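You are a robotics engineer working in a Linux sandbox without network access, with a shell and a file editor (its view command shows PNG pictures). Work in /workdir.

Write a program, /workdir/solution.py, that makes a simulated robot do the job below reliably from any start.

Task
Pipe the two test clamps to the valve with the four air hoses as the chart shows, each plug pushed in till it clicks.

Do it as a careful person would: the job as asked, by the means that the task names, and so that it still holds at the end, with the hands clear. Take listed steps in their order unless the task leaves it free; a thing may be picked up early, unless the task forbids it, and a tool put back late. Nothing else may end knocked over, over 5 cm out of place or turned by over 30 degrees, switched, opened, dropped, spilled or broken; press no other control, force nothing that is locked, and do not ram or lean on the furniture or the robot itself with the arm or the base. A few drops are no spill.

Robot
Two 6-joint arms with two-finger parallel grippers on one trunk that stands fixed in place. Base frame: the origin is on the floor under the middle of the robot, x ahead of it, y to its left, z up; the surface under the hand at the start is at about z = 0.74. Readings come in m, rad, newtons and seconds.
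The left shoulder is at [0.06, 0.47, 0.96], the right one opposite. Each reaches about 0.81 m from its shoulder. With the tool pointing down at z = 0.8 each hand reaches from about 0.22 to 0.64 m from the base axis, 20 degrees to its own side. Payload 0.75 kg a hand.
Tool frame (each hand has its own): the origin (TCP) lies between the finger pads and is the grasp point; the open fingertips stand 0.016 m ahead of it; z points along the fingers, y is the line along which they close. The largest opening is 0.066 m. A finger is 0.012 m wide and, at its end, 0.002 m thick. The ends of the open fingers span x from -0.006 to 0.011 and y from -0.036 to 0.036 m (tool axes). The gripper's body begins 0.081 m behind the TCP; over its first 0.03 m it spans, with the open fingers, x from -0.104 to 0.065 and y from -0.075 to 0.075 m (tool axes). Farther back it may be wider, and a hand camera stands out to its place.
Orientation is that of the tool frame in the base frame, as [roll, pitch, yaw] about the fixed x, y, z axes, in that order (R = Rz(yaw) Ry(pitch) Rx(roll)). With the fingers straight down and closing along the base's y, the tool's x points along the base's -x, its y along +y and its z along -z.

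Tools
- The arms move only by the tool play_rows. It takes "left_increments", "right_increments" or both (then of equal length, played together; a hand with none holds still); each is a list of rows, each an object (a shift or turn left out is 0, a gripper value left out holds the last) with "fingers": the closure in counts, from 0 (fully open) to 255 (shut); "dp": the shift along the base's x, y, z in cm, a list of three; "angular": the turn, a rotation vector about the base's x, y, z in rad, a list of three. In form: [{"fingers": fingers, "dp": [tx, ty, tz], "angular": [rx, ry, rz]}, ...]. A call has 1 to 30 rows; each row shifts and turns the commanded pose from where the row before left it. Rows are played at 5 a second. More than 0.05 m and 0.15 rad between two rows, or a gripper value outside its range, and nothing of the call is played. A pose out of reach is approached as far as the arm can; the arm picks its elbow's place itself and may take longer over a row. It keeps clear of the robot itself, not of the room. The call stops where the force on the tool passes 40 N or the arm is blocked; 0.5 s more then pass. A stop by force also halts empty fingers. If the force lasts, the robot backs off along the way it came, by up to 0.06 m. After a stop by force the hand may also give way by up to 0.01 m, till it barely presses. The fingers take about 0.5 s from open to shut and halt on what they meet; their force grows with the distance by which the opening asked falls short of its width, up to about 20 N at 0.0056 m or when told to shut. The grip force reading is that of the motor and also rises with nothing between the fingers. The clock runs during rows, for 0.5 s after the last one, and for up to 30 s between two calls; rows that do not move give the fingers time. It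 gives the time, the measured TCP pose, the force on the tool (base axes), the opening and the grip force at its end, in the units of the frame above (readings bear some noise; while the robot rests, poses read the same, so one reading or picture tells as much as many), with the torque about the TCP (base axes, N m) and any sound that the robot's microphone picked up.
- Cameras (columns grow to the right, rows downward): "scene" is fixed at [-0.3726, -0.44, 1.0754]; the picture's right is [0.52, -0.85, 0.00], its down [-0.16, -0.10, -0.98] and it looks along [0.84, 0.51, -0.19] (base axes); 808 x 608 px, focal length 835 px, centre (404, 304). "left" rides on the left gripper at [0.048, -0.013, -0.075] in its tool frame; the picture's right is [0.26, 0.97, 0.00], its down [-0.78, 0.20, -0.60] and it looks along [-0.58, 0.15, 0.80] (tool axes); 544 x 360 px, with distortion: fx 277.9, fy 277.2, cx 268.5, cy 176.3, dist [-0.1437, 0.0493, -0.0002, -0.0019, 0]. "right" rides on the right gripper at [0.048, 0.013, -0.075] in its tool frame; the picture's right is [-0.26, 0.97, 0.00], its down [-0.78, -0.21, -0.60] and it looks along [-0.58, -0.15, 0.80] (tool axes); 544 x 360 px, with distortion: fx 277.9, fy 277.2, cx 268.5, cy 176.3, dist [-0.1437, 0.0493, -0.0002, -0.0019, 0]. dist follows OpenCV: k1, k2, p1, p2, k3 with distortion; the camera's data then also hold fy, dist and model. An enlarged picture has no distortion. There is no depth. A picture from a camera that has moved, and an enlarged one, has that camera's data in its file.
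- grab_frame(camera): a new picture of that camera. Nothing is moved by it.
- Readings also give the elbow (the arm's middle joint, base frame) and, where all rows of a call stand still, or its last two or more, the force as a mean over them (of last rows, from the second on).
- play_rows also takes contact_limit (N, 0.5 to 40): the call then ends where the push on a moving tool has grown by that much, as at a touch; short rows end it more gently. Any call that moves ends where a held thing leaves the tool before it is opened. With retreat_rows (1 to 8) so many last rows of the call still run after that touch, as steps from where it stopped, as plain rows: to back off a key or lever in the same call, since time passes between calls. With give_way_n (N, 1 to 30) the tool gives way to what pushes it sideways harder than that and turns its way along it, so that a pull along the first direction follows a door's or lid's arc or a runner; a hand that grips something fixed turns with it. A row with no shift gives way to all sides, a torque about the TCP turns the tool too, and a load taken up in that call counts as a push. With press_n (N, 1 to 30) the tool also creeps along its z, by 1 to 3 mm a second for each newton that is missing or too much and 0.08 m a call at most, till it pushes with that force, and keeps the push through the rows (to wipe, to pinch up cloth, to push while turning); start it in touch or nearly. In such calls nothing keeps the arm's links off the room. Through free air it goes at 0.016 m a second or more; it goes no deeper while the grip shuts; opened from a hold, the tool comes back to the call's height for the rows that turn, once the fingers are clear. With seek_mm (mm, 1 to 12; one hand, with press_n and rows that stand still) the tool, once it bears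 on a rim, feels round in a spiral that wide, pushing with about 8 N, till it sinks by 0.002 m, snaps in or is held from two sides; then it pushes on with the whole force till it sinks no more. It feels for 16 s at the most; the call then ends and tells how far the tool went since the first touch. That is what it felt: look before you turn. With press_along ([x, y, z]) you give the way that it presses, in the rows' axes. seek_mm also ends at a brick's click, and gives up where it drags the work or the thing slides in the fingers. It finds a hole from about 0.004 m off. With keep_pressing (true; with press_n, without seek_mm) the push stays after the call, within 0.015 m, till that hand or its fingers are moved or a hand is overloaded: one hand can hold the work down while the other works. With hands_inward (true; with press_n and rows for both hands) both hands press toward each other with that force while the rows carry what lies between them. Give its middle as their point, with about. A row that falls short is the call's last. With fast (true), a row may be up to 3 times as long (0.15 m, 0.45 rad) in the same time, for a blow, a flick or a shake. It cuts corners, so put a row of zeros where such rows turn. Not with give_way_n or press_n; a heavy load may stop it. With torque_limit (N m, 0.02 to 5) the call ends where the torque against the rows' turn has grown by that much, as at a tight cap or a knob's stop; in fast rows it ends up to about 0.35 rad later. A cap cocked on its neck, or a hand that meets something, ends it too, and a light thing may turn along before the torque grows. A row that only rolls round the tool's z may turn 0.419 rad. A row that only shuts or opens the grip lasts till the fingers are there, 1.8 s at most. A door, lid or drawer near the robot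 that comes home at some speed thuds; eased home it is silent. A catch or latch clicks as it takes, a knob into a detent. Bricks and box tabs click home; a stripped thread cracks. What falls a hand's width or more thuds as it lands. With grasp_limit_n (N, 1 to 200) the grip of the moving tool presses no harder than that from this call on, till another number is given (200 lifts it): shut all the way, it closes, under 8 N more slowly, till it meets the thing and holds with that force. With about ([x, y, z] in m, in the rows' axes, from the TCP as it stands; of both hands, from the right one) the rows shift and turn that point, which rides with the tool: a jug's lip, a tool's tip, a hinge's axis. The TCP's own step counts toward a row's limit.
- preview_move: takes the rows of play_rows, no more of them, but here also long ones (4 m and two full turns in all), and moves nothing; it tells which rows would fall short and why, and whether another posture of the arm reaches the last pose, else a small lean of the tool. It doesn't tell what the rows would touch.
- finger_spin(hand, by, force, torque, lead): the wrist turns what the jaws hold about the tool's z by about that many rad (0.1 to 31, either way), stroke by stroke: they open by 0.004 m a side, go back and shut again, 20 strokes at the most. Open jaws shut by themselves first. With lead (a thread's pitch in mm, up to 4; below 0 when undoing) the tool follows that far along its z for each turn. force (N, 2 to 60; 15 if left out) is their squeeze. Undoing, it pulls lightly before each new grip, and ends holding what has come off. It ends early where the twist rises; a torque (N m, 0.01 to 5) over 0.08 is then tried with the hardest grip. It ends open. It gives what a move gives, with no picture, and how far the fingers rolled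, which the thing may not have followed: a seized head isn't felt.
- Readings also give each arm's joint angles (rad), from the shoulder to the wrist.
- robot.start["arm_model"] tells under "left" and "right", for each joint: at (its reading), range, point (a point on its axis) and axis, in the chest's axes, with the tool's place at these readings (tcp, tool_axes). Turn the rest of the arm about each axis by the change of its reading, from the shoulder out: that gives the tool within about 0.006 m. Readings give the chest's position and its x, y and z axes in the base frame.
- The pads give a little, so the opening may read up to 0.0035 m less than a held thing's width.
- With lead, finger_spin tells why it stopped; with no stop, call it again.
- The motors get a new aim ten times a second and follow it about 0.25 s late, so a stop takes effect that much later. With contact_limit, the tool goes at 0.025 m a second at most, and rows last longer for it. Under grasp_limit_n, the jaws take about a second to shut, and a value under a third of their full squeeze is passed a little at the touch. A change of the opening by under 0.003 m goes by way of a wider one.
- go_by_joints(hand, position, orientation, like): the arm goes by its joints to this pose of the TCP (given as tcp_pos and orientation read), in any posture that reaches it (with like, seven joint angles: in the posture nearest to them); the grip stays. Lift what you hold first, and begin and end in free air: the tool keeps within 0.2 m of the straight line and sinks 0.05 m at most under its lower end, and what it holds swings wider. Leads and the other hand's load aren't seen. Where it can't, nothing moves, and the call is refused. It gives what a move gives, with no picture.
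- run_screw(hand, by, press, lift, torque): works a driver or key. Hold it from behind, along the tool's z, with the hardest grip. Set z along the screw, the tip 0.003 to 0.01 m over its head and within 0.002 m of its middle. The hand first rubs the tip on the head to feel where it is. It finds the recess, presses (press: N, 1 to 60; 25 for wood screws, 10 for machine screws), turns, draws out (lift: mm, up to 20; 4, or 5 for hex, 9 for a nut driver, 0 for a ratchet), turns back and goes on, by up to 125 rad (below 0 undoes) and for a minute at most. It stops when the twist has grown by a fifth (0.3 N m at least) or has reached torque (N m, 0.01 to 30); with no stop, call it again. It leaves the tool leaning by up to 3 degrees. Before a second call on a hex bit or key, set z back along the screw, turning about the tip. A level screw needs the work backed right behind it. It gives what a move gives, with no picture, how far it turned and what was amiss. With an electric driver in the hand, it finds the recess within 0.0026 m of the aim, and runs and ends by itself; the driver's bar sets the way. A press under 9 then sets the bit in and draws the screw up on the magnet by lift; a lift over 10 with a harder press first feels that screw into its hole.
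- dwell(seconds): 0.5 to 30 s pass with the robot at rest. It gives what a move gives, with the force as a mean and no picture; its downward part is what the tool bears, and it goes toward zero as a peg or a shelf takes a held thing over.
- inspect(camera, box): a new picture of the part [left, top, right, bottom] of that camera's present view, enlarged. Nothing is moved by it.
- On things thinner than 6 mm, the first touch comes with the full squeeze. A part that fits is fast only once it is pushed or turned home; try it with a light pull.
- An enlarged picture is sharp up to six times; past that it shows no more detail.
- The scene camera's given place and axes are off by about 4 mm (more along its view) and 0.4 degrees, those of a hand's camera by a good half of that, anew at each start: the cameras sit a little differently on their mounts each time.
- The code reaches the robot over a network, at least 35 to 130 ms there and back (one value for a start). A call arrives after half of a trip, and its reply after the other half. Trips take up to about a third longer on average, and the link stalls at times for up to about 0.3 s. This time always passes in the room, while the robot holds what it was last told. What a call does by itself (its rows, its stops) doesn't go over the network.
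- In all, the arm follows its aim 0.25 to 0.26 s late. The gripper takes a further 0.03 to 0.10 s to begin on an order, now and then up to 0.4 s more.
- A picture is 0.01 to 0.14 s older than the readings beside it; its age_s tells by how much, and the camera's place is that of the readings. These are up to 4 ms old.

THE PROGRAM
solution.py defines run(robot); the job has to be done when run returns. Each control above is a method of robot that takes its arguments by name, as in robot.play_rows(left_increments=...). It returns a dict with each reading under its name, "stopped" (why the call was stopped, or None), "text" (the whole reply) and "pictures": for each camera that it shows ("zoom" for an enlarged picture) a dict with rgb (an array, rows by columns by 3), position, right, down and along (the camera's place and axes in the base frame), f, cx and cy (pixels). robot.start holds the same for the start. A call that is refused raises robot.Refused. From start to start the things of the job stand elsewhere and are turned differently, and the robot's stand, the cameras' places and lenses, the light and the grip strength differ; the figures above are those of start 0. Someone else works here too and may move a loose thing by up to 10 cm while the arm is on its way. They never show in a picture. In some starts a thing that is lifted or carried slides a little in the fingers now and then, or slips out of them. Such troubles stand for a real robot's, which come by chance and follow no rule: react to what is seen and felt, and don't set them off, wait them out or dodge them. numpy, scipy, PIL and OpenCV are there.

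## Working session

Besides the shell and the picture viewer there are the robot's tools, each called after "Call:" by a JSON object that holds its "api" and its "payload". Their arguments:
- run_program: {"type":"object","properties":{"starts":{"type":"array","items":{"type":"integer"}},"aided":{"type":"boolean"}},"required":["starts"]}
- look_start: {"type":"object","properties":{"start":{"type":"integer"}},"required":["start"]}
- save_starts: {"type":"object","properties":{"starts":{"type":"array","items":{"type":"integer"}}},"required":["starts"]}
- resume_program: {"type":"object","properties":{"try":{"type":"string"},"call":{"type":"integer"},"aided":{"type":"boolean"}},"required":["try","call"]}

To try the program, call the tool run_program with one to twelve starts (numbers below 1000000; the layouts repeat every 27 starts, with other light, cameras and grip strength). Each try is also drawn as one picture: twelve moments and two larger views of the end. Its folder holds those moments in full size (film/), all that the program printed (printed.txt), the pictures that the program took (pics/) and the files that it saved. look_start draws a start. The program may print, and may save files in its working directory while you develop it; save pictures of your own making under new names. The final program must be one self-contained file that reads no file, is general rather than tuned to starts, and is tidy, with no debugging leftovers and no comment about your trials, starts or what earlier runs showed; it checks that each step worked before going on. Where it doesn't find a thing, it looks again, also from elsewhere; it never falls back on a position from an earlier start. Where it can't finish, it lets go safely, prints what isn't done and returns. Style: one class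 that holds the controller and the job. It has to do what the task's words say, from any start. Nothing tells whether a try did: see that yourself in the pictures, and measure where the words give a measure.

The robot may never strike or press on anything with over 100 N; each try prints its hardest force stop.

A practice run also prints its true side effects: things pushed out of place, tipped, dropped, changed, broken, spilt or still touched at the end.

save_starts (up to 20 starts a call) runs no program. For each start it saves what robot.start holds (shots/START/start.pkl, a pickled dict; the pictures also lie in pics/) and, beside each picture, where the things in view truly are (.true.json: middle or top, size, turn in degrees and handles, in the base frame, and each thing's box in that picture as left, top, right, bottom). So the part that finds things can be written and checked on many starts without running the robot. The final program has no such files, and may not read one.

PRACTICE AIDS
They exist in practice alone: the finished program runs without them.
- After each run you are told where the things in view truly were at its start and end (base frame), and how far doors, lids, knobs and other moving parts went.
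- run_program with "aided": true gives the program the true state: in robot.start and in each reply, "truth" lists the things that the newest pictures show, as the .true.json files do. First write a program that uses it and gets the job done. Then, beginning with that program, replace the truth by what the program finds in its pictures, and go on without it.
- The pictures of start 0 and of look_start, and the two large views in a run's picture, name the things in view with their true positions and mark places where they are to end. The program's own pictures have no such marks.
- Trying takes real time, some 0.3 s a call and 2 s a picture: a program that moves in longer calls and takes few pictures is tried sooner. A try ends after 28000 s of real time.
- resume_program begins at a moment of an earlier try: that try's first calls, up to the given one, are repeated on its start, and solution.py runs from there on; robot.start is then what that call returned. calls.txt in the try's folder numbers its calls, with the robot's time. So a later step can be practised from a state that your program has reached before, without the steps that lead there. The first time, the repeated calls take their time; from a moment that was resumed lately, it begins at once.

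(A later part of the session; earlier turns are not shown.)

View /workdir/tmp/p1.png

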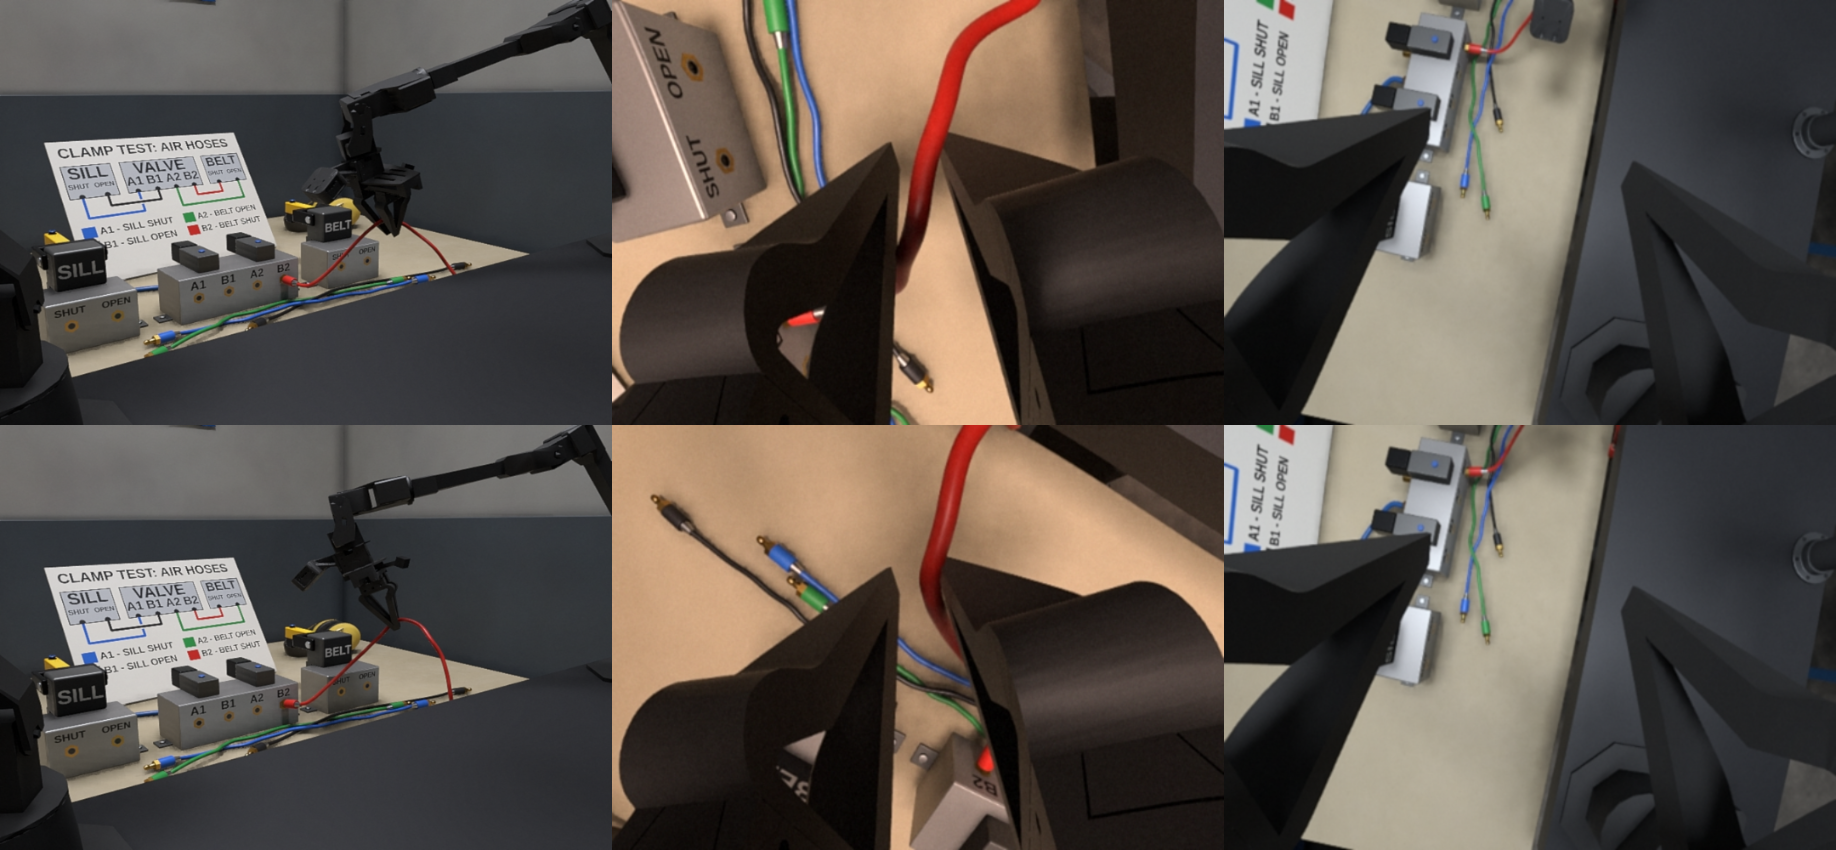

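```bash
cd /workdir && cmp prog.py solution.py && wc -l prog.py && sed -n 1,330p prog.py
```

```text
1293 prog.py
"""Pipes the two test clamps to the valve with the four air hoses.

The hand cameras first find the row of ports, which also calibrates the arms. Then, round after
round, they look over the bench, and one hand either moves a hose to where it can be taken or takes
a plug, steers it to its port by sight and pushes till it hears the click.

Lengths are in metres. All places are in the rig's frame: its origin is on the bench under the
middle of the row of ports, x goes into the ports, y to the left and z up. A pose is
[x, y, z, heading, tilt, roll], the angles in degrees; a held plug points along the heading.
"""
from itertools import combinations, product
from types import SimpleNamespace

import cv2
import numpy as np
from scipy import ndimage
from scipy.optimize import least_squares
from scipy.spatial import cKDTree
from scipy.spatial.transform import Rotation

# The chart: each hose's port on the valve and on its clamp, the inner loops first.
CHART = {"black": ("B1", "SILL OPEN"), "red": ("B2", "BELT SHUT"),
         "blue": ("A1", "SILL SHUT"), "green": ("A2", "BELT OPEN")}
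# Hues as seen against the bench: the direction in log-chroma and the strength at which they begin.
HUES = {"red": (3, 0.18), "brass": (-72, 0.06), "green": (-157, 0.08), "blue": (132, 0.17)}

# The rig: its ports, and its blocks as (front, y, half width, height).
PORTS = {name: np.array([0, y, 0.040]) for name, y in [
    ("SILL SHUT", 0.255), ("SILL OPEN", 0.195), ("A1", 0.075), ("B1", 0.025),
    ("A2", -0.025), ("B2", -0.075), ("BELT SHUT", -0.195), ("BELT OPEN", -0.255)]}
ROW = np.array(list(PORTS.values()))
BLOCKS = [(0, 0, 0.1, 0.075), (0.005, 0.05, 0.015, 0.1), (0, 0.225, 0.055, 0.075),
          (0.035, 0.225, 0.035, 0.135), (0.015, 0.15, 0.15, 0.012)]
PORT_RADIUS, PORT_BORE = 0.0097, 0.0053
BENCH_HEIGHT, BENCH_END = 0.74, 0.65
# The robot's own stand: its front in the base frame and its height over the bench.
STAND_FRONT, STAND_HEIGHT = 0.183, 0.1
# The places on the bench that make up a top view, 1 mm apart.
GRID = np.stack(np.meshgrid(np.arange(-0.32, 0.1, 0.001), np.arange(-0.62, 0.62, 0.001),
                            [0.005], indexing="ij"), -1)[:, :, 0].astype(np.float32)

# A plug, from the middle of its sleeve towards its tip: (material, [(length, radius), ...]).
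PLUG = [("other", [(-0.04, 0.0033), (-0.0205, 0.0033)]),
        ("other", [(-0.0205, 0.0037), (-0.011, 0.0055)]),
        ("sleeve", [(-0.011, 0.0066), (-0.0102, 0.0074), (0.0102, 0.0074), (0.011, 0.0068)]),
        ("brass", [(0.011, 0.007), (0.0175, 0.007)]),
        ("brass", [(0.0175, 0.0035), (0.0285, 0.0035), (0.031, 0.0025), (0.032, 0.0005)])]
MATERIALS = ["other", "sleeve", "brass"]
NOSE, SLEEVE_RADIUS = 0.032, 0.0075
# The depth at which a tip is in its port, and how far a fitted plug's middle and end stand out.
ENTERED, SEATED, PLUG_END = 0.004, 0.0145, 0.035
HOSE_RADIUS, HOSE_LENGTH, BEND_RADIUS = 0.0033, 0.465, 0.115

# The arm: the half width of each joint's friction band (rad) and its stiffness (N m/rad).
JOINTS = [0, 1, 3, 4, 5, 6]
PLAY = np.array([0.002, 0.019, 0.008, 0, 0, 0])
STIFFNESS = np.array([140, 320, 290, 76, 220, 200])
MOST_SAG = 0.08
# From the tool back to the wrist, from the shoulder to the wrist, and the wrist's range in degrees.
WRIST, REACH, FULL_REACH, TWIST = 0.2, 0.575, 0.595, 156
FINGERS_DOWN = np.diag([-1.0, 1.0, -1.0])

# The gripper: points on its fingers, body and camera, and the corners of a fingertip (tool frame).
FINGERTIP, FINGER_SLOPE, FULL_OPENING = 0.016, 0.35, 0.066
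GRIPPER = np.array(
    [(x * (0.006 + FINGER_SLOPE * d), y * (0.0145 + 0.42 * d), FINGERTIP - d)
     for d in np.arange(0.004, 0.09, 0.008) for x in (-1, 0, 1) for y in (-1, 1)]
    + [(x * (0.035 - abs(y) / 5), y, -0.08) for x in np.linspace(-1, 1, 5) for y in np.linspace(-0.075, 0.075, 11)]
    + [(x, y, z) for x, z in ((0.075, -0.07), (-0.06, -0.1), (-0.104, -0.1)) for y in (-0.02, 0, 0.02)])
FINGER_END = np.array([(0.002 + x * (0.006 + 0.24 * d), y * (0.002 + 0.38 * d), FINGERTIP - d)
                       for d in (0, 0.012) for x in (-1, 1) for y in (0, 1)])
TILT = 25

# Poses of the left hand (mirrored for the right one) for looking.
BARE_VIEWS = np.array([[-0.14, 0.48, 0.2, 0, 0, 0], [-0.08, 0.42, 0.2, 0, 0, 0]])
ROW_VIEW = np.array([-0.22, 0.10, 0.29, -15, 35, 0])
PORT_VIEWS = np.array([[-0.16, 0.26, 0.19, 0, 20, 0], [-0.15, 0.06, 0.15, 0, 20, 0],
                       [-0.16, 0.10, 0.19, 35, 15, 0], [-0.15, 0.30, 0.17, -50, 15, 0]])
WATCH = np.array([-0.09, 0.25, 0.49, 90, -35, -5])
ELSEWHERE = np.array([[0, 0, 0, 0, 0, 0], [0.02, 0.05, 0, 0, 0, 0], [-0.04, -0.03, 0, 0, 0, 0]])
LOOKOUTS = np.array([[-0.26, 0.24, 0.45, 90, -20, 0], [-0.26, 0.2, 0.45, 90, -52, 0],
                     [-0.26, 0.04, 0.44, 90, -52, 0]])
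# Its poses for drawing a hose out, letting it hang and laying it down.
DRAWING = np.array([[-0.1, 0.5, 0.08, 90, 30, 0], [-0.09, 0.6, 0.22, 90, 50, 0], [-0.07, 0.6, 0.38, 90, 62, 0]])
HANGING = np.array([-0.04, 0.45, 0.5, 90, 55, 0])
LAYING = np.array([[-0.03, 0.38, 0.5, -88, 42, 0], [-0.035, 0.32, 0.45, -88, 42, 0],
                   [-0.045, 0.19, 0.36, -88, 35, 0], [-0.055, 0.08, 0.24, -88, 30, 0],
                   [-0.065, 0.01, 0.14, -88, TILT, 0], [-0.075, 0, 0.06, -85, TILT, 0]])
SET_ASIDE = np.array([-0.07, 0, 0.018, -20, TILT, 0])
# The picture rows that are enlarged.
WHOLE, HALVES, HOVER, SLIT = (0, 360), [(0, 205), (155, 360)], (0, 180), (100, 250)
# Where the plug is aimed, push after push, from where the port is seen (to the arm's side, up).
AIMS = np.array([[0, 0, 0], [0, 0, 1.5], [0, -1.2, -0.7], [0, 1.2, -0.7]]) / 1000
ROUNDS, LAYINGS = 30, 4


def turn(vector):
    return Rotation.from_rotvec(vector).as_matrix()


def turn_between(a, b):
    return Rotation.from_matrix(b @ a.T).as_rotvec()


def tool_axes(pose):
    heading, tilt, roll = np.asarray(pose, float)[..., 3:].T
    angles = np.stack([heading, roll, -tilt], -1)
    return Rotation.from_euler("ZXY", angles, degrees=True).as_matrix() @ FINGERS_DOWN


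def shifted(pose, shift):
    return np.concatenate([pose[..., :3] + shift, pose[..., 3:]], -1)


def drawn_back(pose, distance):
    """The pose moved back along the fingers."""
    return shifted(pose, -distance * tool_axes(pose)[..., 2])


def wrap(angle, about=0):
    return (angle - about + 180) % 360 - 180 + about


def along(heading):
    return np.stack([np.cos(np.radians(heading)), np.sin(np.radians(heading))], -1)


def heading_of(vector):
    return np.degrees(np.arctan2(vector[..., 1], vector[..., 0]))


def length(vector):
    return np.linalg.norm(vector, axis=-1)


def sample(image, points):
    """The values of a top-view image at these places."""
    cells = np.rint((points[..., :2] - GRID[0, 0, :2]) * 1000).astype(int)
    cells = np.clip(cells, 0, np.array(image.shape) - 1)
    return image[cells[..., 0], cells[..., 1]]


def blur(image, sigma):
    return cv2.GaussianBlur(image.astype(np.float32), (0, 0), sigma)


def median(image, size):
    return cv2.medianBlur(np.clip(image * 200 + 128, 0, 255).astype(np.uint8), size) / 200 - 0.64


def shade(tint, name):
    """How clearly (0 to 1) each log-chroma value has the named hue."""
    direction, faint = HUES[name]
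    tint = tint * np.exp(-1j * np.radians(direction))
    return np.clip((tint.real - abs(tint.imag) - faint) / 0.24, 0, 1).astype(np.float32)


def greyness(tint):
    """How clearly (0 to 1) each log-chroma value is neutral, unlike a shadow on the bench."""
    tint = blur(tint.real, 1) + 1j * blur(tint.imag, 1)
    return np.clip(1.9 - abs(tint - (-0.04 + 0.12j)) / 0.09, 0, 1)


def disc(size):
    return cv2.getStructuringElement(cv2.MORPH_ELLIPSE, (size, size))


def grown(mask, size):
    return cv2.dilate(mask.astype(np.uint8), disc(size)) > 0


def solid(mask, size, speck=25):
    """The mask with its highlights filled in and its specks left out."""
    mask = cv2.morphologyEx(mask.astype(np.uint8), cv2.MORPH_CLOSE, disc(size))
    _, labels, stats, _ = cv2.connectedComponentsWithStats(mask)
    return (stats[:, cv2.CC_STAT_AREA] > speck)[labels] & (mask > 0)


def under_loop(colour, places):
    """Whether the fitted hose of this colour covers plugs at these places that point away from the middle."""
    legs = np.array([PORTS[name][1] for name in CHART[colour]])
    ahead = (legs - places[..., 1:2]) * np.sign(legs)
    return (abs(ahead - 0.01) < 0.05).any(-1) | (ahead.prod(-1) < 0) & (places[..., 0] < -0.15)


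def project(view, points):
    seen = (points - view.place) @ (view.axes @ view.lens.T)
    return seen[..., :2] / np.maximum(seen[..., 2:], 1e-3)


def rays(view, pixels):
    return np.insert(pixels, 2, 1, axis=-1) @ (view.axes @ np.linalg.inv(view.lens)).T


def unproject(view, pixels, height):
    """Where the lines of sight through these pixels come down to this height."""
    ray = rays(view, pixels)
    return view.place + ray * (height - view.place[2]) / np.minimum(ray[..., 2:], -1e-3)


def past_fingers(view, ray, margin):
    """Which of these lines of sight pass over the fingertips or between the fingers."""
    x, y, z = np.moveaxis(ray @ view.tool, -1, 0)
    eye = view.arm.eye
    half_width = 0.006 + FINGER_SLOPE * (FINGERTIP - eye[2])
    tip = (FINGERTIP - eye[2]) / np.maximum(z, 1e-6)
    enter = (eye[0] - half_width) / np.maximum(-x - FINGER_SLOPE * z, 1e-6)
    leave = np.minimum(tip, (eye[0] + half_width) / np.maximum(FINGER_SLOPE * z - x, 1e-6))
    widest = np.maximum(abs(eye[1] + enter * y), abs(eye[1] + leave * y))
    return (eye[0] + tip * x > 0.011 + margin) | (widest < view.gap / 2 - margin)


def plug_parts(centre, axis):
    """A plug as convex parts: (material, points)."""
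    across = np.cross(axis, [0, 0, 1]) / np.hypot(axis[0], axis[1])
    rim = along(np.arange(0, 360, 15)) @ [across, np.cross(axis, across)]
    return [(material, np.concatenate([centre + s * axis + r * rim for s, r in rings]))
            for material, rings in PLUG]


def plug_axis(layout):
    """The direction of a held plug in the tool's frame."""
    tilt, skew = np.radians(layout[3:5])
    return np.array([-np.cos(tilt), skew, np.sin(tilt)])


def port_parts(centre):
    """A port as convex parts: its brass hexagon and its bore."""
    corners = np.insert(along(np.arange(30, 390, 60)), 0, 0, axis=1)
    return [("brass", centre + PORT_RADIUS * corners), ("other", centre + PORT_BORE * corners - [1e-4, 0, 0])]


def outline(view, parts):
    """Points on the visible borders of the materials, as blends of the parts' points.

    Gives their blends, their outward normals in the picture and their materials.
    """
    pixels = project(view, np.concatenate([points for _, points in parts]))
    firsts = np.cumsum([0] + [len(points) for _, points in parts])
    drawing = np.zeros(view.light.shape, np.uint8)
    blends, normals = [], []
    for index in np.argsort([-length(points.mean(0) - view.place) for _, points in parts]):
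        material, own = MATERIALS.index(parts[index][0]), pixels[firsts[index]:firsts[index + 1]]
        hull = firsts[index] + cv2.convexHull(own.astype(np.float32), returnPoints=False).ravel()
        cv2.fillConvexPoly(drawing, np.rint(pixels[hull]).astype(np.int32), material)
        for a, b in zip(hull, np.roll(hull, -1)):
            side = pixels[b] - pixels[a]
            count = int(length(side) / 2) + 1
            for share, sign in product((np.arange(count) + 0.5) / count, (1, -1)):
                blends.append(np.bincount([a, b], [1 - share, share], len(pixels)))
                normals.append(sign * side[::-1] * [1, -1] / length(side))
    blends, normals = np.array(blends), np.array(normals)
    inside, outside = (ndimage.map_coordinates(drawing, (blends @ pixels + reach * normals).T[::-1], order=0, cval=9)
                       for reach in (-2, 2))
    visible = (inside != outside) & (inside > 0) & (np.maximum(inside, outside) < 9)
    return blends[visible], normals[visible], inside[visible]


def fit_outline(view, maps, parts_of, x, expected, spread):
    """The parameters, near the expected ones, at which the parts' outlines lie on the materials' edges.

    Also gives the share of the outline that was found.
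    """
    def pixels_of(x):
        return project(view, np.concatenate([points for _, points in parts_of(x)]))

    scale = view.lens[0, 0] / length(parts_of(x)[0][1].mean(0) - view.place)
    maps = np.stack([blur(maps[name], 0.7) for name in MATERIALS[1:]])
    for reach in scale * np.geomspace(0.004, 0.0005, 14):
        blends, normals, materials = outline(view, parts_of(x))
        points = blends @ pixels_of(x)
        offsets = np.linspace(-2, 2, 33) * reach
        columns, rows = np.moveaxis(points[:, None] + offsets[:, None] * normals[:, None], -1, 0)
        layers = np.broadcast_to(materials[:, None] - 1, rows.shape)
        profiles = ndimage.map_coordinates(maps, [layers, rows, columns], order=1, mode="nearest")
        drops = np.maximum(-np.gradient(profiles, axis=1), 0) * np.exp(-(offsets / reach) ** 2 / 2)
        misses = drops ** 2 @ offsets / ((drops ** 2).sum(1) + 1e-9)
        trust = np.clip(drops.sum(1) * 3 - 0.3, 0, 1) / (1 + (2 * misses / reach) ** 2)
        slopes = np.array([((blends @ pixels_of(x + step) - points) * normals).sum(1)
                           for step in np.diag(spread) / 100]) * 100
        weighted = slopes * trust / reach ** 2
        pull = weighted @ misses + (expected - x) / spread
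        x = x + spread * np.linalg.solve(weighted @ slopes.T + np.eye(len(x)), pull)
    return x, trust.mean()


class Piping:
    """The controller of both arms, and the job."""

    def __init__(self, robot):
        self.robot = robot
        self.reply = robot.start
        # Until the ports are found, the hands look for them straight ahead.
        self.origin, self.frame = np.array([0.49, 0, BENCH_HEIGHT]), np.eye(3)
        self.arms = [self.make_arm("left", 1), self.make_arm("right", -1)]
        self.arms[1].other, self.arms[0].other = self.arms
        self.sightings = []
        self.edge = -0.3
        self.fitted = set()
        self.tries = dict.fromkeys(CHART, 0)
        self.tried_spots = []
        self.heard, self.popped, self.finished = "", False, False
        self.heights = self.obstacles()

    def obstacles(self, margin=0.004):
        """The height of the rig and its fitted plugs over each place on the bench."""
        blocks = [(front, side * y, half, height) for front, y, half, height in BLOCKS for side in (1, -1)]
        blocks += [(-0.04, PORTS[name][1], SLEEVE_RADIUS, PORTS[name][2] + SLEEVE_RADIUS) for name in self.fitted]
        return np.max([(height + margin) * (GRID[..., 0] > front - margin) * (abs(GRID[..., 1] - y) < half + margin)
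                       for front, y, half, height in blocks], axis=0)

    # ---- The arms ----

    def make_arm(self, name, side):
        """The model of an arm and its camera, with room for what is learnt about them on the way."""
        model, camera = self.reply["arm_model"][name], self.reply["pictures"][name]
        chest = np.array(self.reply["chest position"])
        axes = np.array(model["axis"])[JOINTS]
        tcp, tool = self.reading(name)
        arm = SimpleNamespace(
            name=name, side=side, mirror=np.array([1, side, 1, side, 1, side]),
            rest=np.array(model["at"])[JOINTS], points=np.array(model["point"])[JOINTS] + chest,
            axes=axes / length(axes)[:, None], tcp=model["tcp"] + chest,
            tool=Rotation.from_matrix(np.transpose(model["tool_axes"])).as_matrix(),
            mount=(camera["position"] - tcp) @ tool,
            eye_axes=tool.T @ np.c_[camera["right"], camera["down"], camera["along"]],
            limits=(np.array(model["range"])[JOINTS] + [0.1, -0.1]).T,
            offset=np.zeros(6), sag=np.zeros(6), bench=0.07 - 0.17j,
            bias=np.array([0, -0.0005 * side, 0.001]), put_down=None)
        self.read(arm)
```

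```bash
cd /workdir && sed -n 330,760p prog.py
```

```text
        self.read(arm)
        arm.aim, arm.eye = arm.q, arm.mount
        return arm

    def reading(self, name):
        turned = Rotation.from_euler("xyz", self.reply[name + "_orientation"])
        return np.array(self.reply[name + "_tcp_pos"]), turned.as_matrix()

    def read(self, arm):
        """Takes over the latest readings; the pose gives the joint angles more finely than they are read."""
        coarse = np.array(self.reply[arm.name + "_joint angles"])[JOINTS]
        arm.q = self.inverse(arm, *self.reading(arm.name), coarse)
        arm.gap = self.reply[arm.name + "_finger_gap"]
        arm.force = np.array(self.reply[arm.name + "_contact_force"]) @ self.frame

    @staticmethod
    def forward(arm, q):
        """The tool's place, axes and Jacobian in the base frame."""
        R, shift, axes, points = np.eye(3), np.zeros(3), [], []
        for axis, point, step in zip(arm.axes, arm.points, turn(arm.axes * (q - arm.rest)[:, None])):
            axes.append(R @ axis)
            points.append(R @ point + shift)
            shift = shift + R @ (point - step @ point)
            R = R @ step
        tcp = R @ arm.tcp + shift
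        return tcp, R @ arm.tool, np.hstack([np.cross(axes, tcp - np.array(points)), axes]).T

    def inverse(self, arm, tcp, tool, q):
        for _ in range(30):
            p, R, J = self.forward(arm, q)
            error = np.r_[tcp - p, turn_between(R, tool)]
            if abs(error).max() < 1e-6:
                break
            step = np.linalg.solve(J.T @ J + 1e-6 * np.eye(6), J.T @ error)
            q = q + step * min(1, 0.4 / abs(step).max())
        return q

    def hand(self, arm, q):
        """The tool's true place and axes at these joint readings."""
        p, R, _ = self.forward(arm, q + arm.offset)
        return (p - self.origin) @ self.frame, self.frame.T @ R

    def joints(self, arm, pose, q):
        """The joint readings, near q, at which the tool truly has this pose."""
        place, axes = self.origin + self.frame @ pose[:3], self.frame @ tool_axes(pose)
        return self.inverse(arm, place, axes, q + arm.offset) - arm.offset

    def pose(self, arm):
        p, R = self.hand(arm, arm.q)
        heading, roll, tilt = Rotation.from_matrix(R @ FINGERS_DOWN).as_euler("ZXY", degrees=True)
        return self.unwound(arm, np.r_[p, heading, -tilt, roll])

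    def to_wrist(self, arm, poses):
        """The way from the shoulder to the wrist in these poses."""
        return drawn_back(poses, WRIST)[..., :3] - (arm.points[1] - self.origin) @ self.frame

    def unwound(self, arm, pose):
        """The pose with its heading counted so that the wrist stays within its range."""
        return np.r_[pose[:3], wrap(pose[3], heading_of(self.to_wrist(arm, pose))), pose[4:]]

    def overreach(self, arm, poses):
        """How far the poses lie beyond the arm's reach; a degree of twist counts as 1 mm."""
        wrist = self.to_wrist(arm, poses)
        twist = abs(wrap(poses[..., 3] - heading_of(wrist)))
        return np.max([length(wrist) - REACH, 0.19 - length(wrist), (twist - TWIST) / 1000], axis=0)

    def within_reach(self, arm, pose):
        wrist, reach = self.to_wrist(arm, pose), np.interp(pose[2], [0.15, 0.4], [FULL_REACH, REACH])
        return shifted(pose, wrist * (min(1, reach / length(wrist)) - 1))

    def collides(self, poses):
        """Whether the gripper would meet the rig, the robot's stand or what is beside the bench."""
        points = poses[..., None, :3] + GRIPPER @ np.swapaxes(tool_axes(poses), -1, -2)
        stand = STAND_HEIGHT * (points[..., 0] < STAND_FRONT - self.origin[0])
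        heights = np.maximum(sample(self.heights, points), stand)
        return ((heights > 0) & (points[..., 2] < heights) | (abs(points[..., 1]) > BENCH_END)).any(-1)

    def listen(self, reply):
        sounds = "".join(line for line in reply["text"].splitlines() if "heard" in line)
        self.heard += sounds
        self.popped |= "pop" in sounds
        return reply

    def send(self, arm, rows):
        self.reply = self.listen(self.robot.play_rows(**{arm.name + "_increments": rows}))
        for each in self.arms:
            self.read(each)
        if self.reply["stopped"]:
            arm.aim = arm.q
            raise RuntimeError(f"the {arm.name} arm was stopped: {self.reply['stopped']}")
        if "out of reach" in self.reply["text"]:
            arm.aim = arm.q + arm.sag
            raise RuntimeError(f"the {arm.name} arm fell short")

    def aim(self, arm, aims):
        """Leads the commanded pose through these joint angles."""
        rows, last = [], self.forward(arm, arm.aim)
        for aim in aims:
            now = self.forward(arm, aim)
            shift, twist = now[0] - last[0], turn_between(last[1], now[1])
            count = int(max(length(shift) / 0.04, length(twist) / 0.14)) + 1
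            rows += [{"dp": list(100 * shift / count), "angular": list(twist / count)}] * count
            last = now
        arm.aim = aims[-1]
        for first in range(0, len(rows), 30):
            self.send(arm, rows[first:first + 30])

    def move(self, arm, *goals, pace=0.025, learn=True):
        """Goes through the poses; each joint is led by its friction band and its sag."""
        path = [self.pose(arm)]
        for goal in goals:
            way = self.unwound(arm, goal) - path[-1]
            count = int(max(length(way[:3]) / pace, abs(way[3:]).max() / (280 * pace))) + 1
            path += list(np.linspace(path[-1], path[-1] + way, count + 1)[1:])
        q = before = arm.q
        lead, aims = np.clip(arm.aim - arm.q - arm.sag, -PLAY, PLAY), []
        for pose in path[1:]:
            step = np.clip(self.joints(arm, self.within_reach(arm, pose), q), *arm.limits) - q
            q = q + step
            lead = lead + (PLAY * np.sign(step) - lead) * np.minimum(abs(step) / 0.001, 1)
            aims.append(q + arm.sag + lead)
        self.aim(arm, aims)
        if learn:
            lag = arm.aim - arm.q
            sag = np.where(abs(arm.q - before) > 0.002, lag - lead, np.clip(arm.sag, lag - PLAY, lag + PLAY))
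            if abs(sag).max() < MOST_SAG:
                arm.sag = arm.sag + (sag - arm.sag) * 0.6
            else:
                arm.aim = arm.q + arm.sag + lead

    def advance(self, arm, line, step, learn=True):
        """Steps along a line parallel to x, far enough that neither shoulder nor elbow has to turn back."""
        here = np.r_[self.pose(arm)[0], line[1:]]
        q = self.joints(arm, here, arm.q)
        rates = (self.joints(arm, shifted(here, [0.001, 0, 0]), q) - q) / 0.001
        ahead = np.clip(((arm.q - q) / rates)[1:3].max(), 0, 0.003)
        self.move(arm, shifted(here, [ahead + step, 0, 0]), learn=learn)

    def press(self, arm, line, force):
        """Presses towards the rig along a line parallel to x."""
        q = self.joints(arm, np.r_[self.pose(arm)[0] + 0.001 * (force > 0), line[1:]], arm.q)
        J, inwards = self.forward(arm, q)[2], np.r_[self.frame[:, 0], 0, 0, 0]
        lead = PLAY * np.clip(np.linalg.solve(J, inwards) * 2, -1, 1) * (force > 0)
        self.aim(arm, [q + arm.sag + lead + force * inwards @ J / STIFFNESS])

    def park(self, arm, variant=0):
        """Lifts the hand clear, to where its camera overlooks this arm's half of the bench."""
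        too_far = max(self.origin[0] - 0.47, 0)
        pose = (WATCH + ELSEWHERE[variant % len(ELSEWHERE)] - too_far * np.array([1, 0, 0, 0, 0, 110])) * arm.mirror
        pose[1] -= self.origin[1]
        if length(self.pose(arm)[:3] - pose[:3]) > 0.02:
            self.move(arm, pose, pace=0.035)
        if arm.gap < 0.06:
            self.set_fingers(arm, FULL_OPENING)

    def set_fingers(self, arm, opening):
        self.send(arm, [{"fingers": max(int(round(255 * (1 - opening / FULL_OPENING))), 0)}])

    # ---- Finding the rig ----

    def picture(self, arm, rows):
        """An enlarged picture from the hand's camera, as log-brightness and log-chroma."""
        half = (rows[1] - rows[0]) * 272 // 360
        box = [272 - half, rows[0], 272 + half, rows[1]]
        data = self.listen(self.robot.inspect(camera=arm.name, box=box))["pictures"]["zoom"]
        tool = np.c_[data["right"], data["down"], data["along"]] @ arm.eye_axes.T
        tool = Rotation.from_matrix(tool).as_matrix()
        red, green, blue = np.moveaxis(np.log(blur(data["rgb"], 0.6) + 10), -1, 0)
        return self.locate(SimpleNamespace(
            arm=arm, gap=arm.gap, q=self.inverse(arm, data["position"] - tool @ arm.mount, tool, arm.q),
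            light=(red + green + blue) / 3, tint=red - green + 1j * (blue - green) - arm.bench,
            lens=np.array([[data["f"], 0, data["cx"]], [0, data["f"], data["cy"]], [0, 0, 1]])))

    def locate(self, view):
        """Places the camera of a picture by the present calibration."""
        view.tcp, view.tool = self.hand(view.arm, view.q)
        view.place, view.axes = view.tcp + view.tool @ view.arm.eye, view.tool @ view.arm.eye_axes
        return view

    def find_fingertips(self, arm):
        """Corrects the camera's place on the hand by where it sees the fingertips against the bare bench."""
        def parts(x):
            end = FINGER_END + [0, view.gap / 2, 0]
            return [("sleeve", view.tcp + (x + end * [1, side, 1]) @ view.tool.T) for side in (1, -1)]

        self.set_fingers(arm, 0.045)
        for pose in BARE_VIEWS:
            self.move(arm, pose * arm.mirror, pace=0.035)
            view = self.picture(arm, HOVER)
            dark = np.clip((np.percentile(view.light, 80) - view.light - 0.3) / 1.2, 0, 1)
            x, found = fit_outline(view, {"sleeve": dark, "brass": 0 * dark}, parts, np.zeros(3), 0, np.full(3, 0.004))
            if found > 0.25:
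                arm.eye = arm.eye - x
                break

    @staticmethod
    def brass_spots(view):
        """The pixels at the middle of all things of about a port's size that are brassier than their surroundings."""
        around = median(view.tint.real, 31) + 1j * median(view.tint.imag, 31)
        brass = ndimage.binary_fill_holes(solid(shade(view.tint - around, "brass") > 0.2, 5, 6))
        _, _, stats, pixels = cv2.connectedComponentsWithStats(brass.astype(np.uint8))
        distance = length(unproject(view, pixels, ROW[0, 2]) - view.place)
        size = np.sqrt(stats[:, cv2.CC_STAT_AREA]) * distance / view.lens[0, 0]
        return pixels[(size > 0.004) & (size < 0.022) & (distance < 0.8)]

    def match_row(self, view):
        """Picks out the row of ports by its spacing."""
        pixels = self.brass_spots(view)
        spots, row = unproject(view, pixels, ROW[0, 2]) @ [1, 1j, 0], ROW @ [1, 1j, 0]
        best, match = 5.2, None
        for first, second, (a, b) in product(spots, spots, combinations(row, 2)):
            scale = (second - first) / (b - a)
            if abs(scale - 1) < 0.4:
                misses = abs(first + scale * (row[:, None] - a) - spots) / 0.012
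                score = np.maximum(1 - misses.min(1) ** 2, 0).sum()
                if score > best:
                    hit = misses.min(1) < 1
                    best, match = score, (view, ROW[hit], pixels[misses.argmin(1)[hit]])
        return match

    def match_near(self, view):
        """Pairs each port with the brass spot where it is expected."""
        pixels = self.brass_spots(view)
        misses = length(unproject(view, pixels, ROW[0, 2]) - ROW[:, None])
        clear = past_fingers(view, ROW - view.place, 0.002)
        inside = (abs(project(view, ROW) / view.light.shape[::-1] - 0.5) < 0.475).all(1)
        hit = ((misses < 0.02).sum(1) == 1) & clear & inside
        return (view, ROW[hit], pixels[misses[hit].argmin(1)]) if hit.any() else None

    def calibrate(self):
        """Fits the rig's place and the offsets of the joint readings to all sightings of ports."""
        def misfit(x):
            self.origin, self.frame = x[:3].copy(), turn([0, 0, x[3]])
            for arm, offset in zip(self.arms, x[4:].reshape(2, 6)):
                arm.offset = offset.copy()
            misses = [(project(self.locate(view), places) - pixels).ravel() / view.lens[0, 0] / 0.008
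                      for view, places, pixels in self.sightings]
            return np.concatenate(misses + [x[4:] / 0.03, [(x[2] - BENCH_HEIGHT) / 0.002]])

        yaw = np.radians(heading_of(self.frame[:, 0]))
        start = np.r_[self.origin, yaw, self.arms[0].offset, self.arms[1].offset]
        misfit(least_squares(misfit, start, loss="soft_l1", f_scale=2, x_scale=0.02).x)

    def balance_white(self, view):
        """Notes the bench's colour as this camera shows it, unless the bench is overexposed."""
        seen, flat = self.visible(view)
        seen &= GRID[..., 0] > -0.2
        if np.median(flat(view.light)[seen]) < np.log(240):
            view.arm.bench += np.median(flat(view.tint.real)[seen]) + 1j * np.median(flat(view.tint.imag)[seen])

    def find_edge(self, view):
        """The x of the bench's front edge, where the picture turns dark."""
        seen, flat = self.visible(self.locate(view))
        light = np.ma.median(np.ma.array(flat(view.light), mask=~seen), axis=1)
        x = GRID[5:-5, 0, 0]
        drops = np.ma.filled(light[10:] - light[:-10], 0) * (x < -0.15)
        if drops.max() < 0.15:
            raise RuntimeError(f"the {view.arm.name} camera does not find the bench's edge")
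        return x[drops >= 0.8 * drops.max()].max()

    def find_rig(self, variant):
        """Finds the ports from several sides with each hand, and the bench's edge."""
        from_above = []
        for arm in self.arms:
            self.find_fingertips(arm)
            self.park(arm, variant)
            from_above.append(self.picture(arm, WHOLE))
            self.balance_white(from_above[-1])
            for tilt in (0, -8, 8, -16, 16):
                self.move(arm, (ROW_VIEW + ELSEWHERE[variant] + [0, 0, 0, 0, tilt, 0]) * arm.mirror)
                match = self.match_row(self.picture(arm, WHOLE))
                if match:
                    break
            else:
                raise RuntimeError(f"the {arm.name} camera does not find the ports")
            self.sightings.append(match)
            self.calibrate()
            for pose in PORT_VIEWS:
                self.move(arm, pose * arm.mirror)
                match = self.match_near(self.picture(arm, WHOLE))
                if match:
                    self.sightings.append(match)
                    self.calibrate()
            self.park(arm)
        self.edge = np.mean([self.find_edge(view) for view in from_above])

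    # ---- Finding the hoses ----

    def visible(self, view):
        """What of the bench the picture shows, and a function that turns a picture into a top view."""
        pixels = project(view, GRID).astype(np.float32)

        def flat(image):
            return cv2.remap(image.astype(np.float32), pixels, None, cv2.INTER_LINEAR)

        seen = (flat(np.ones(view.light.shape)) > 0.99) & (GRID[..., 0] > self.edge)
        ray = GRID[seen] - view.place
        clear = past_fingers(view, ray, 0.003) & (length(ray) < 0.73)
        for height in (0.005, 0.025, 0.045, 0.075, 0.1, 0.135):
            if height < view.place[2]:
                clear &= sample(self.heights, view.place + ray * (view.place[2] - height) / -ray[:, 2:]) < height
        seen[seen] = clear
        return seen, flat

    def top_view(self, view):
        """Adds to a picture what of the bench it shows, and a mask of each material on it."""
        view.seen, flat = self.visible(view)
        view.masks = {name: solid(view.seen & (flat(shade(view.tint, name)) > 0.3), 3) for name in HUES}
        view.masks["brass"] = solid(view.seen & (flat(shade(view.tint, "brass")) > 0.15), 5, 12)
        coloured = ndimage.binary_dilation(np.any(list(view.masks.values()), axis=0))
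        light = flat(view.light)
        dark = cv2.morphologyEx(light * view.seen, cv2.MORPH_CLOSE, disc(33)) - light > 0.5
        view.masks["black"] = solid(view.seen & ~coloured & dark & (flat(greyness(view.tint)) > 0.5), 7)
        view.plugs = [plug for colour in CHART for plug in self.find_plugs(view.masks, colour)]
        for plug in view.plugs:
            forwards, sideways = ((GRID[..., :2] - plug.place[:2]) @ along(plug.heading + angle) for angle in (0, 90))
            ferrule = (abs(forwards + 0.016) < 0.009) & (abs(sideways) < 0.006)
            view.masks["black"] = solid(view.masks["black"] & ~ferrule, 1)
            view.masks[plug.colour] |= ferrule & (abs(sideways) < 0.004)
        return view

    def survey(self, views):
        """The masks and plugs on the bench, each place taken from the picture that shows most around it."""
        views = [self.top_view(view) for view in views]
        margins = [cv2.distanceTransform(view.seen.astype(np.uint8), cv2.DIST_L2, 3) for view in views]
        source = np.argmax(margins, axis=0)
        masks = {name: np.choose(source, [view.masks[name] for view in views]) for name in views[0].masks}
        found = [(sample(margin, plug.place), plug) for view, margin in zip(views, margins) for plug in view.plugs]
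        plugs = []
        for _, plug in sorted(found, key=lambda pair: -pair[0]):
            if all(other.colour != plug.colour or length(plug.place - other.place) > 0.035 for other in plugs):
                plugs.append(plug)
        return SimpleNamespace(views=views, masks=masks, plugs=sorted(plugs, key=lambda plug: -plug.score))

    @staticmethod
    def find_plugs(masks, colour):
        """Sleeves of this colour with brass at one end."""
        sleeves = blur(masks[colour], 4.5)
        peaks = (sleeves > 0.62) & (sleeves == cv2.dilate(sleeves, np.ones((21, 21))))
        headings = np.arange(-180, 180, 4)
        axes = np.stack([along(headings), along(headings + 90)], 1)
        nudges = np.array(list(product(range(-6, 7, 2), repeat=2))) / 1000
        plugs = []
        for peak in GRID[peaks][:, :2]:
            def share(image, lengths, widths):
                points = np.array(list(product(lengths, widths))) / 1000 @ axes
                return sample(image, peak + nudges[:, None, None] + points).mean(-1)

            sleeve = share(masks[colour], (-9, -5, 0, 5, 9), (-5, -2, 2, 5))
            brass = share(masks["brass"], (13, 16, 19, 22, 25, 28), (-2, 0, 2))
            flanks = share(masks[colour], (-18, -8, 0, 8), (-10, 10))
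            hose = share(masks[colour], (-23, -26, -29, -32), (-1, 1))
            score = sleeve + brass + (hose - flanks) / 2
            best = np.unravel_index(score.argmax(), score.shape)
            if sleeve[best] > 0.55 and brass[best] > 0.25 and score[best] > 1.4:
                plugs.append(SimpleNamespace(colour=colour, place=np.r_[peak + nudges[best[0]], SLEEVE_RADIUS],
                                             heading=headings[best[1]], radius=SLEEVE_RADIUS, score=score[best]))
        return plugs

    def scene(self, bench, colour):
        """The loose plugs and straight bits of one hose, and the clutter around them."""
        own, anchors = bench.masks[colour], [port - [PLUG_END, 0, 0] for port in self.ports_fitted(colour)]
        others = np.any([mask for name, mask in bench.masks.items() if name != colour], axis=0)
        plugs = [plug for plug in bench.plugs if plug.colour == colour][:2 - len(anchors)]
        hoses = np.any([bench.masks[name] for name in CHART if name != colour], axis=0)
        hoses, nose = hoses & ~grown(bench.masks["brass"], 3), np.arange(0.012, 0.04, 0.002)
        for plug in plugs:
            crossed = sample(hoses, plug.place[:2] + nose[:, None] * along(plug.heading))
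            plug.covered = (0.047 - nose[crossed]).max(initial=0)
        bits, points = [], GRID[own][:, :2]
        tree = cKDTree(points)
        for seed in points[np.unique(np.rint(points / 0.012), axis=0, return_index=True)[1]]:
            centre = points[tree.query_ball_point(seed, 0.012)].mean(0)
            near = points[tree.query_ball_point(centre, 0.012)]
            if (len(near) > 60 and all(length(centre - plug.place[:2]) > 0.032 for plug in plugs)
                    and all(length(centre - anchor[:2]) > 0.15 for anchor in anchors)):
                spread, directions = np.linalg.eigh(np.cov(near.T))
                if spread[0] < 0.003 ** 2 and spread[1] > 0.0055 ** 2:
                    bits.append(SimpleNamespace(place=np.r_[near.mean(0), HOSE_RADIUS],
                                                heading=heading_of(directions[:, 1]), radius=HOSE_RADIUS, covered=0))
        return SimpleNamespace(colour=colour, arm=self.arm_for(colour), anchors=anchors, plugs=plugs, bits=bits,
                               own=own, others=others)

    def overview(self, variant):
        """The whole bench as both hands see it from above."""
        for arm in self.arms:
            self.park(arm, variant)
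        views = [self.picture(arm, rows) for arm in self.arms for rows in HALVES]
        if self.popped:
            self.fitted = {name for colour in CHART for name in CHART[colour]
                           if name in self.fitted and self.shows_plug(views, colour, name)}
            self.heights, self.popped = self.obstacles(), False
        return self.survey(views)

    def shows_plug(self, views, colour, name):
        """Whether a picture shows a sleeve of this colour at the port."""
        patch = np.array(list(product((-3, 0, 3), (-3, 0, 3), [0]))) / 1000
        points = PORTS[name] - [SEATED, 0, 0] + patch * [2, 1, 0] + patch[:, None]
        return any(ndimage.map_coordinates(self.material_maps(view, colour)["sleeve"], project(view, points).T[::-1],
                                           order=1).mean(0).max() > 0.33 for view in views)

    def ports_fitted(self, colour):
        return [PORTS[name] for name in CHART[colour] if name in self.fitted]

    def legs(self):
        """The y at which each fitted hose leaves the rig."""
        return np.array([PORTS[name][1] for name in self.fitted])

    def arm_for(self, colour):
        return self.arms[int(PORTS[CHART[colour][1]][1] < 0)]

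    @staticmethod
    def lying_over(bench, colour):
        """The other hoses that fill a gap in this one in some picture."""
        upper = set()
        for view in bench.views:
            labels, count = ndimage.label(view.masks[colour], np.ones((3, 3)))
            ferrules = grown(blur(view.masks[colour], 4.5) > 0.62, 25)
            covers = {other: grown(solid(view.masks[other], 1, 100), 5 if other == "black" else 3)
                      for other in CHART if other != colour}
            for a, b in combinations([np.argwhere(labels == index + 1) for index in range(count)], 2):
                distances, nearest = cKDTree(a).query(b)
                end = distances.argmin()
                gap = tuple(np.rint(np.linspace(b[end], a[nearest[end]], 11)).astype(int).T)
                share, other = max((cover[gap].mean(), other) for other, cover in covers.items())
                if distances[end] < 70 and share > max(view.seen[gap].mean() / 2, 0.3) and not ferrules[gap].all():
                    upper.add(other)
        return upper

    @staticmethod
    def loose_end(scene):
```

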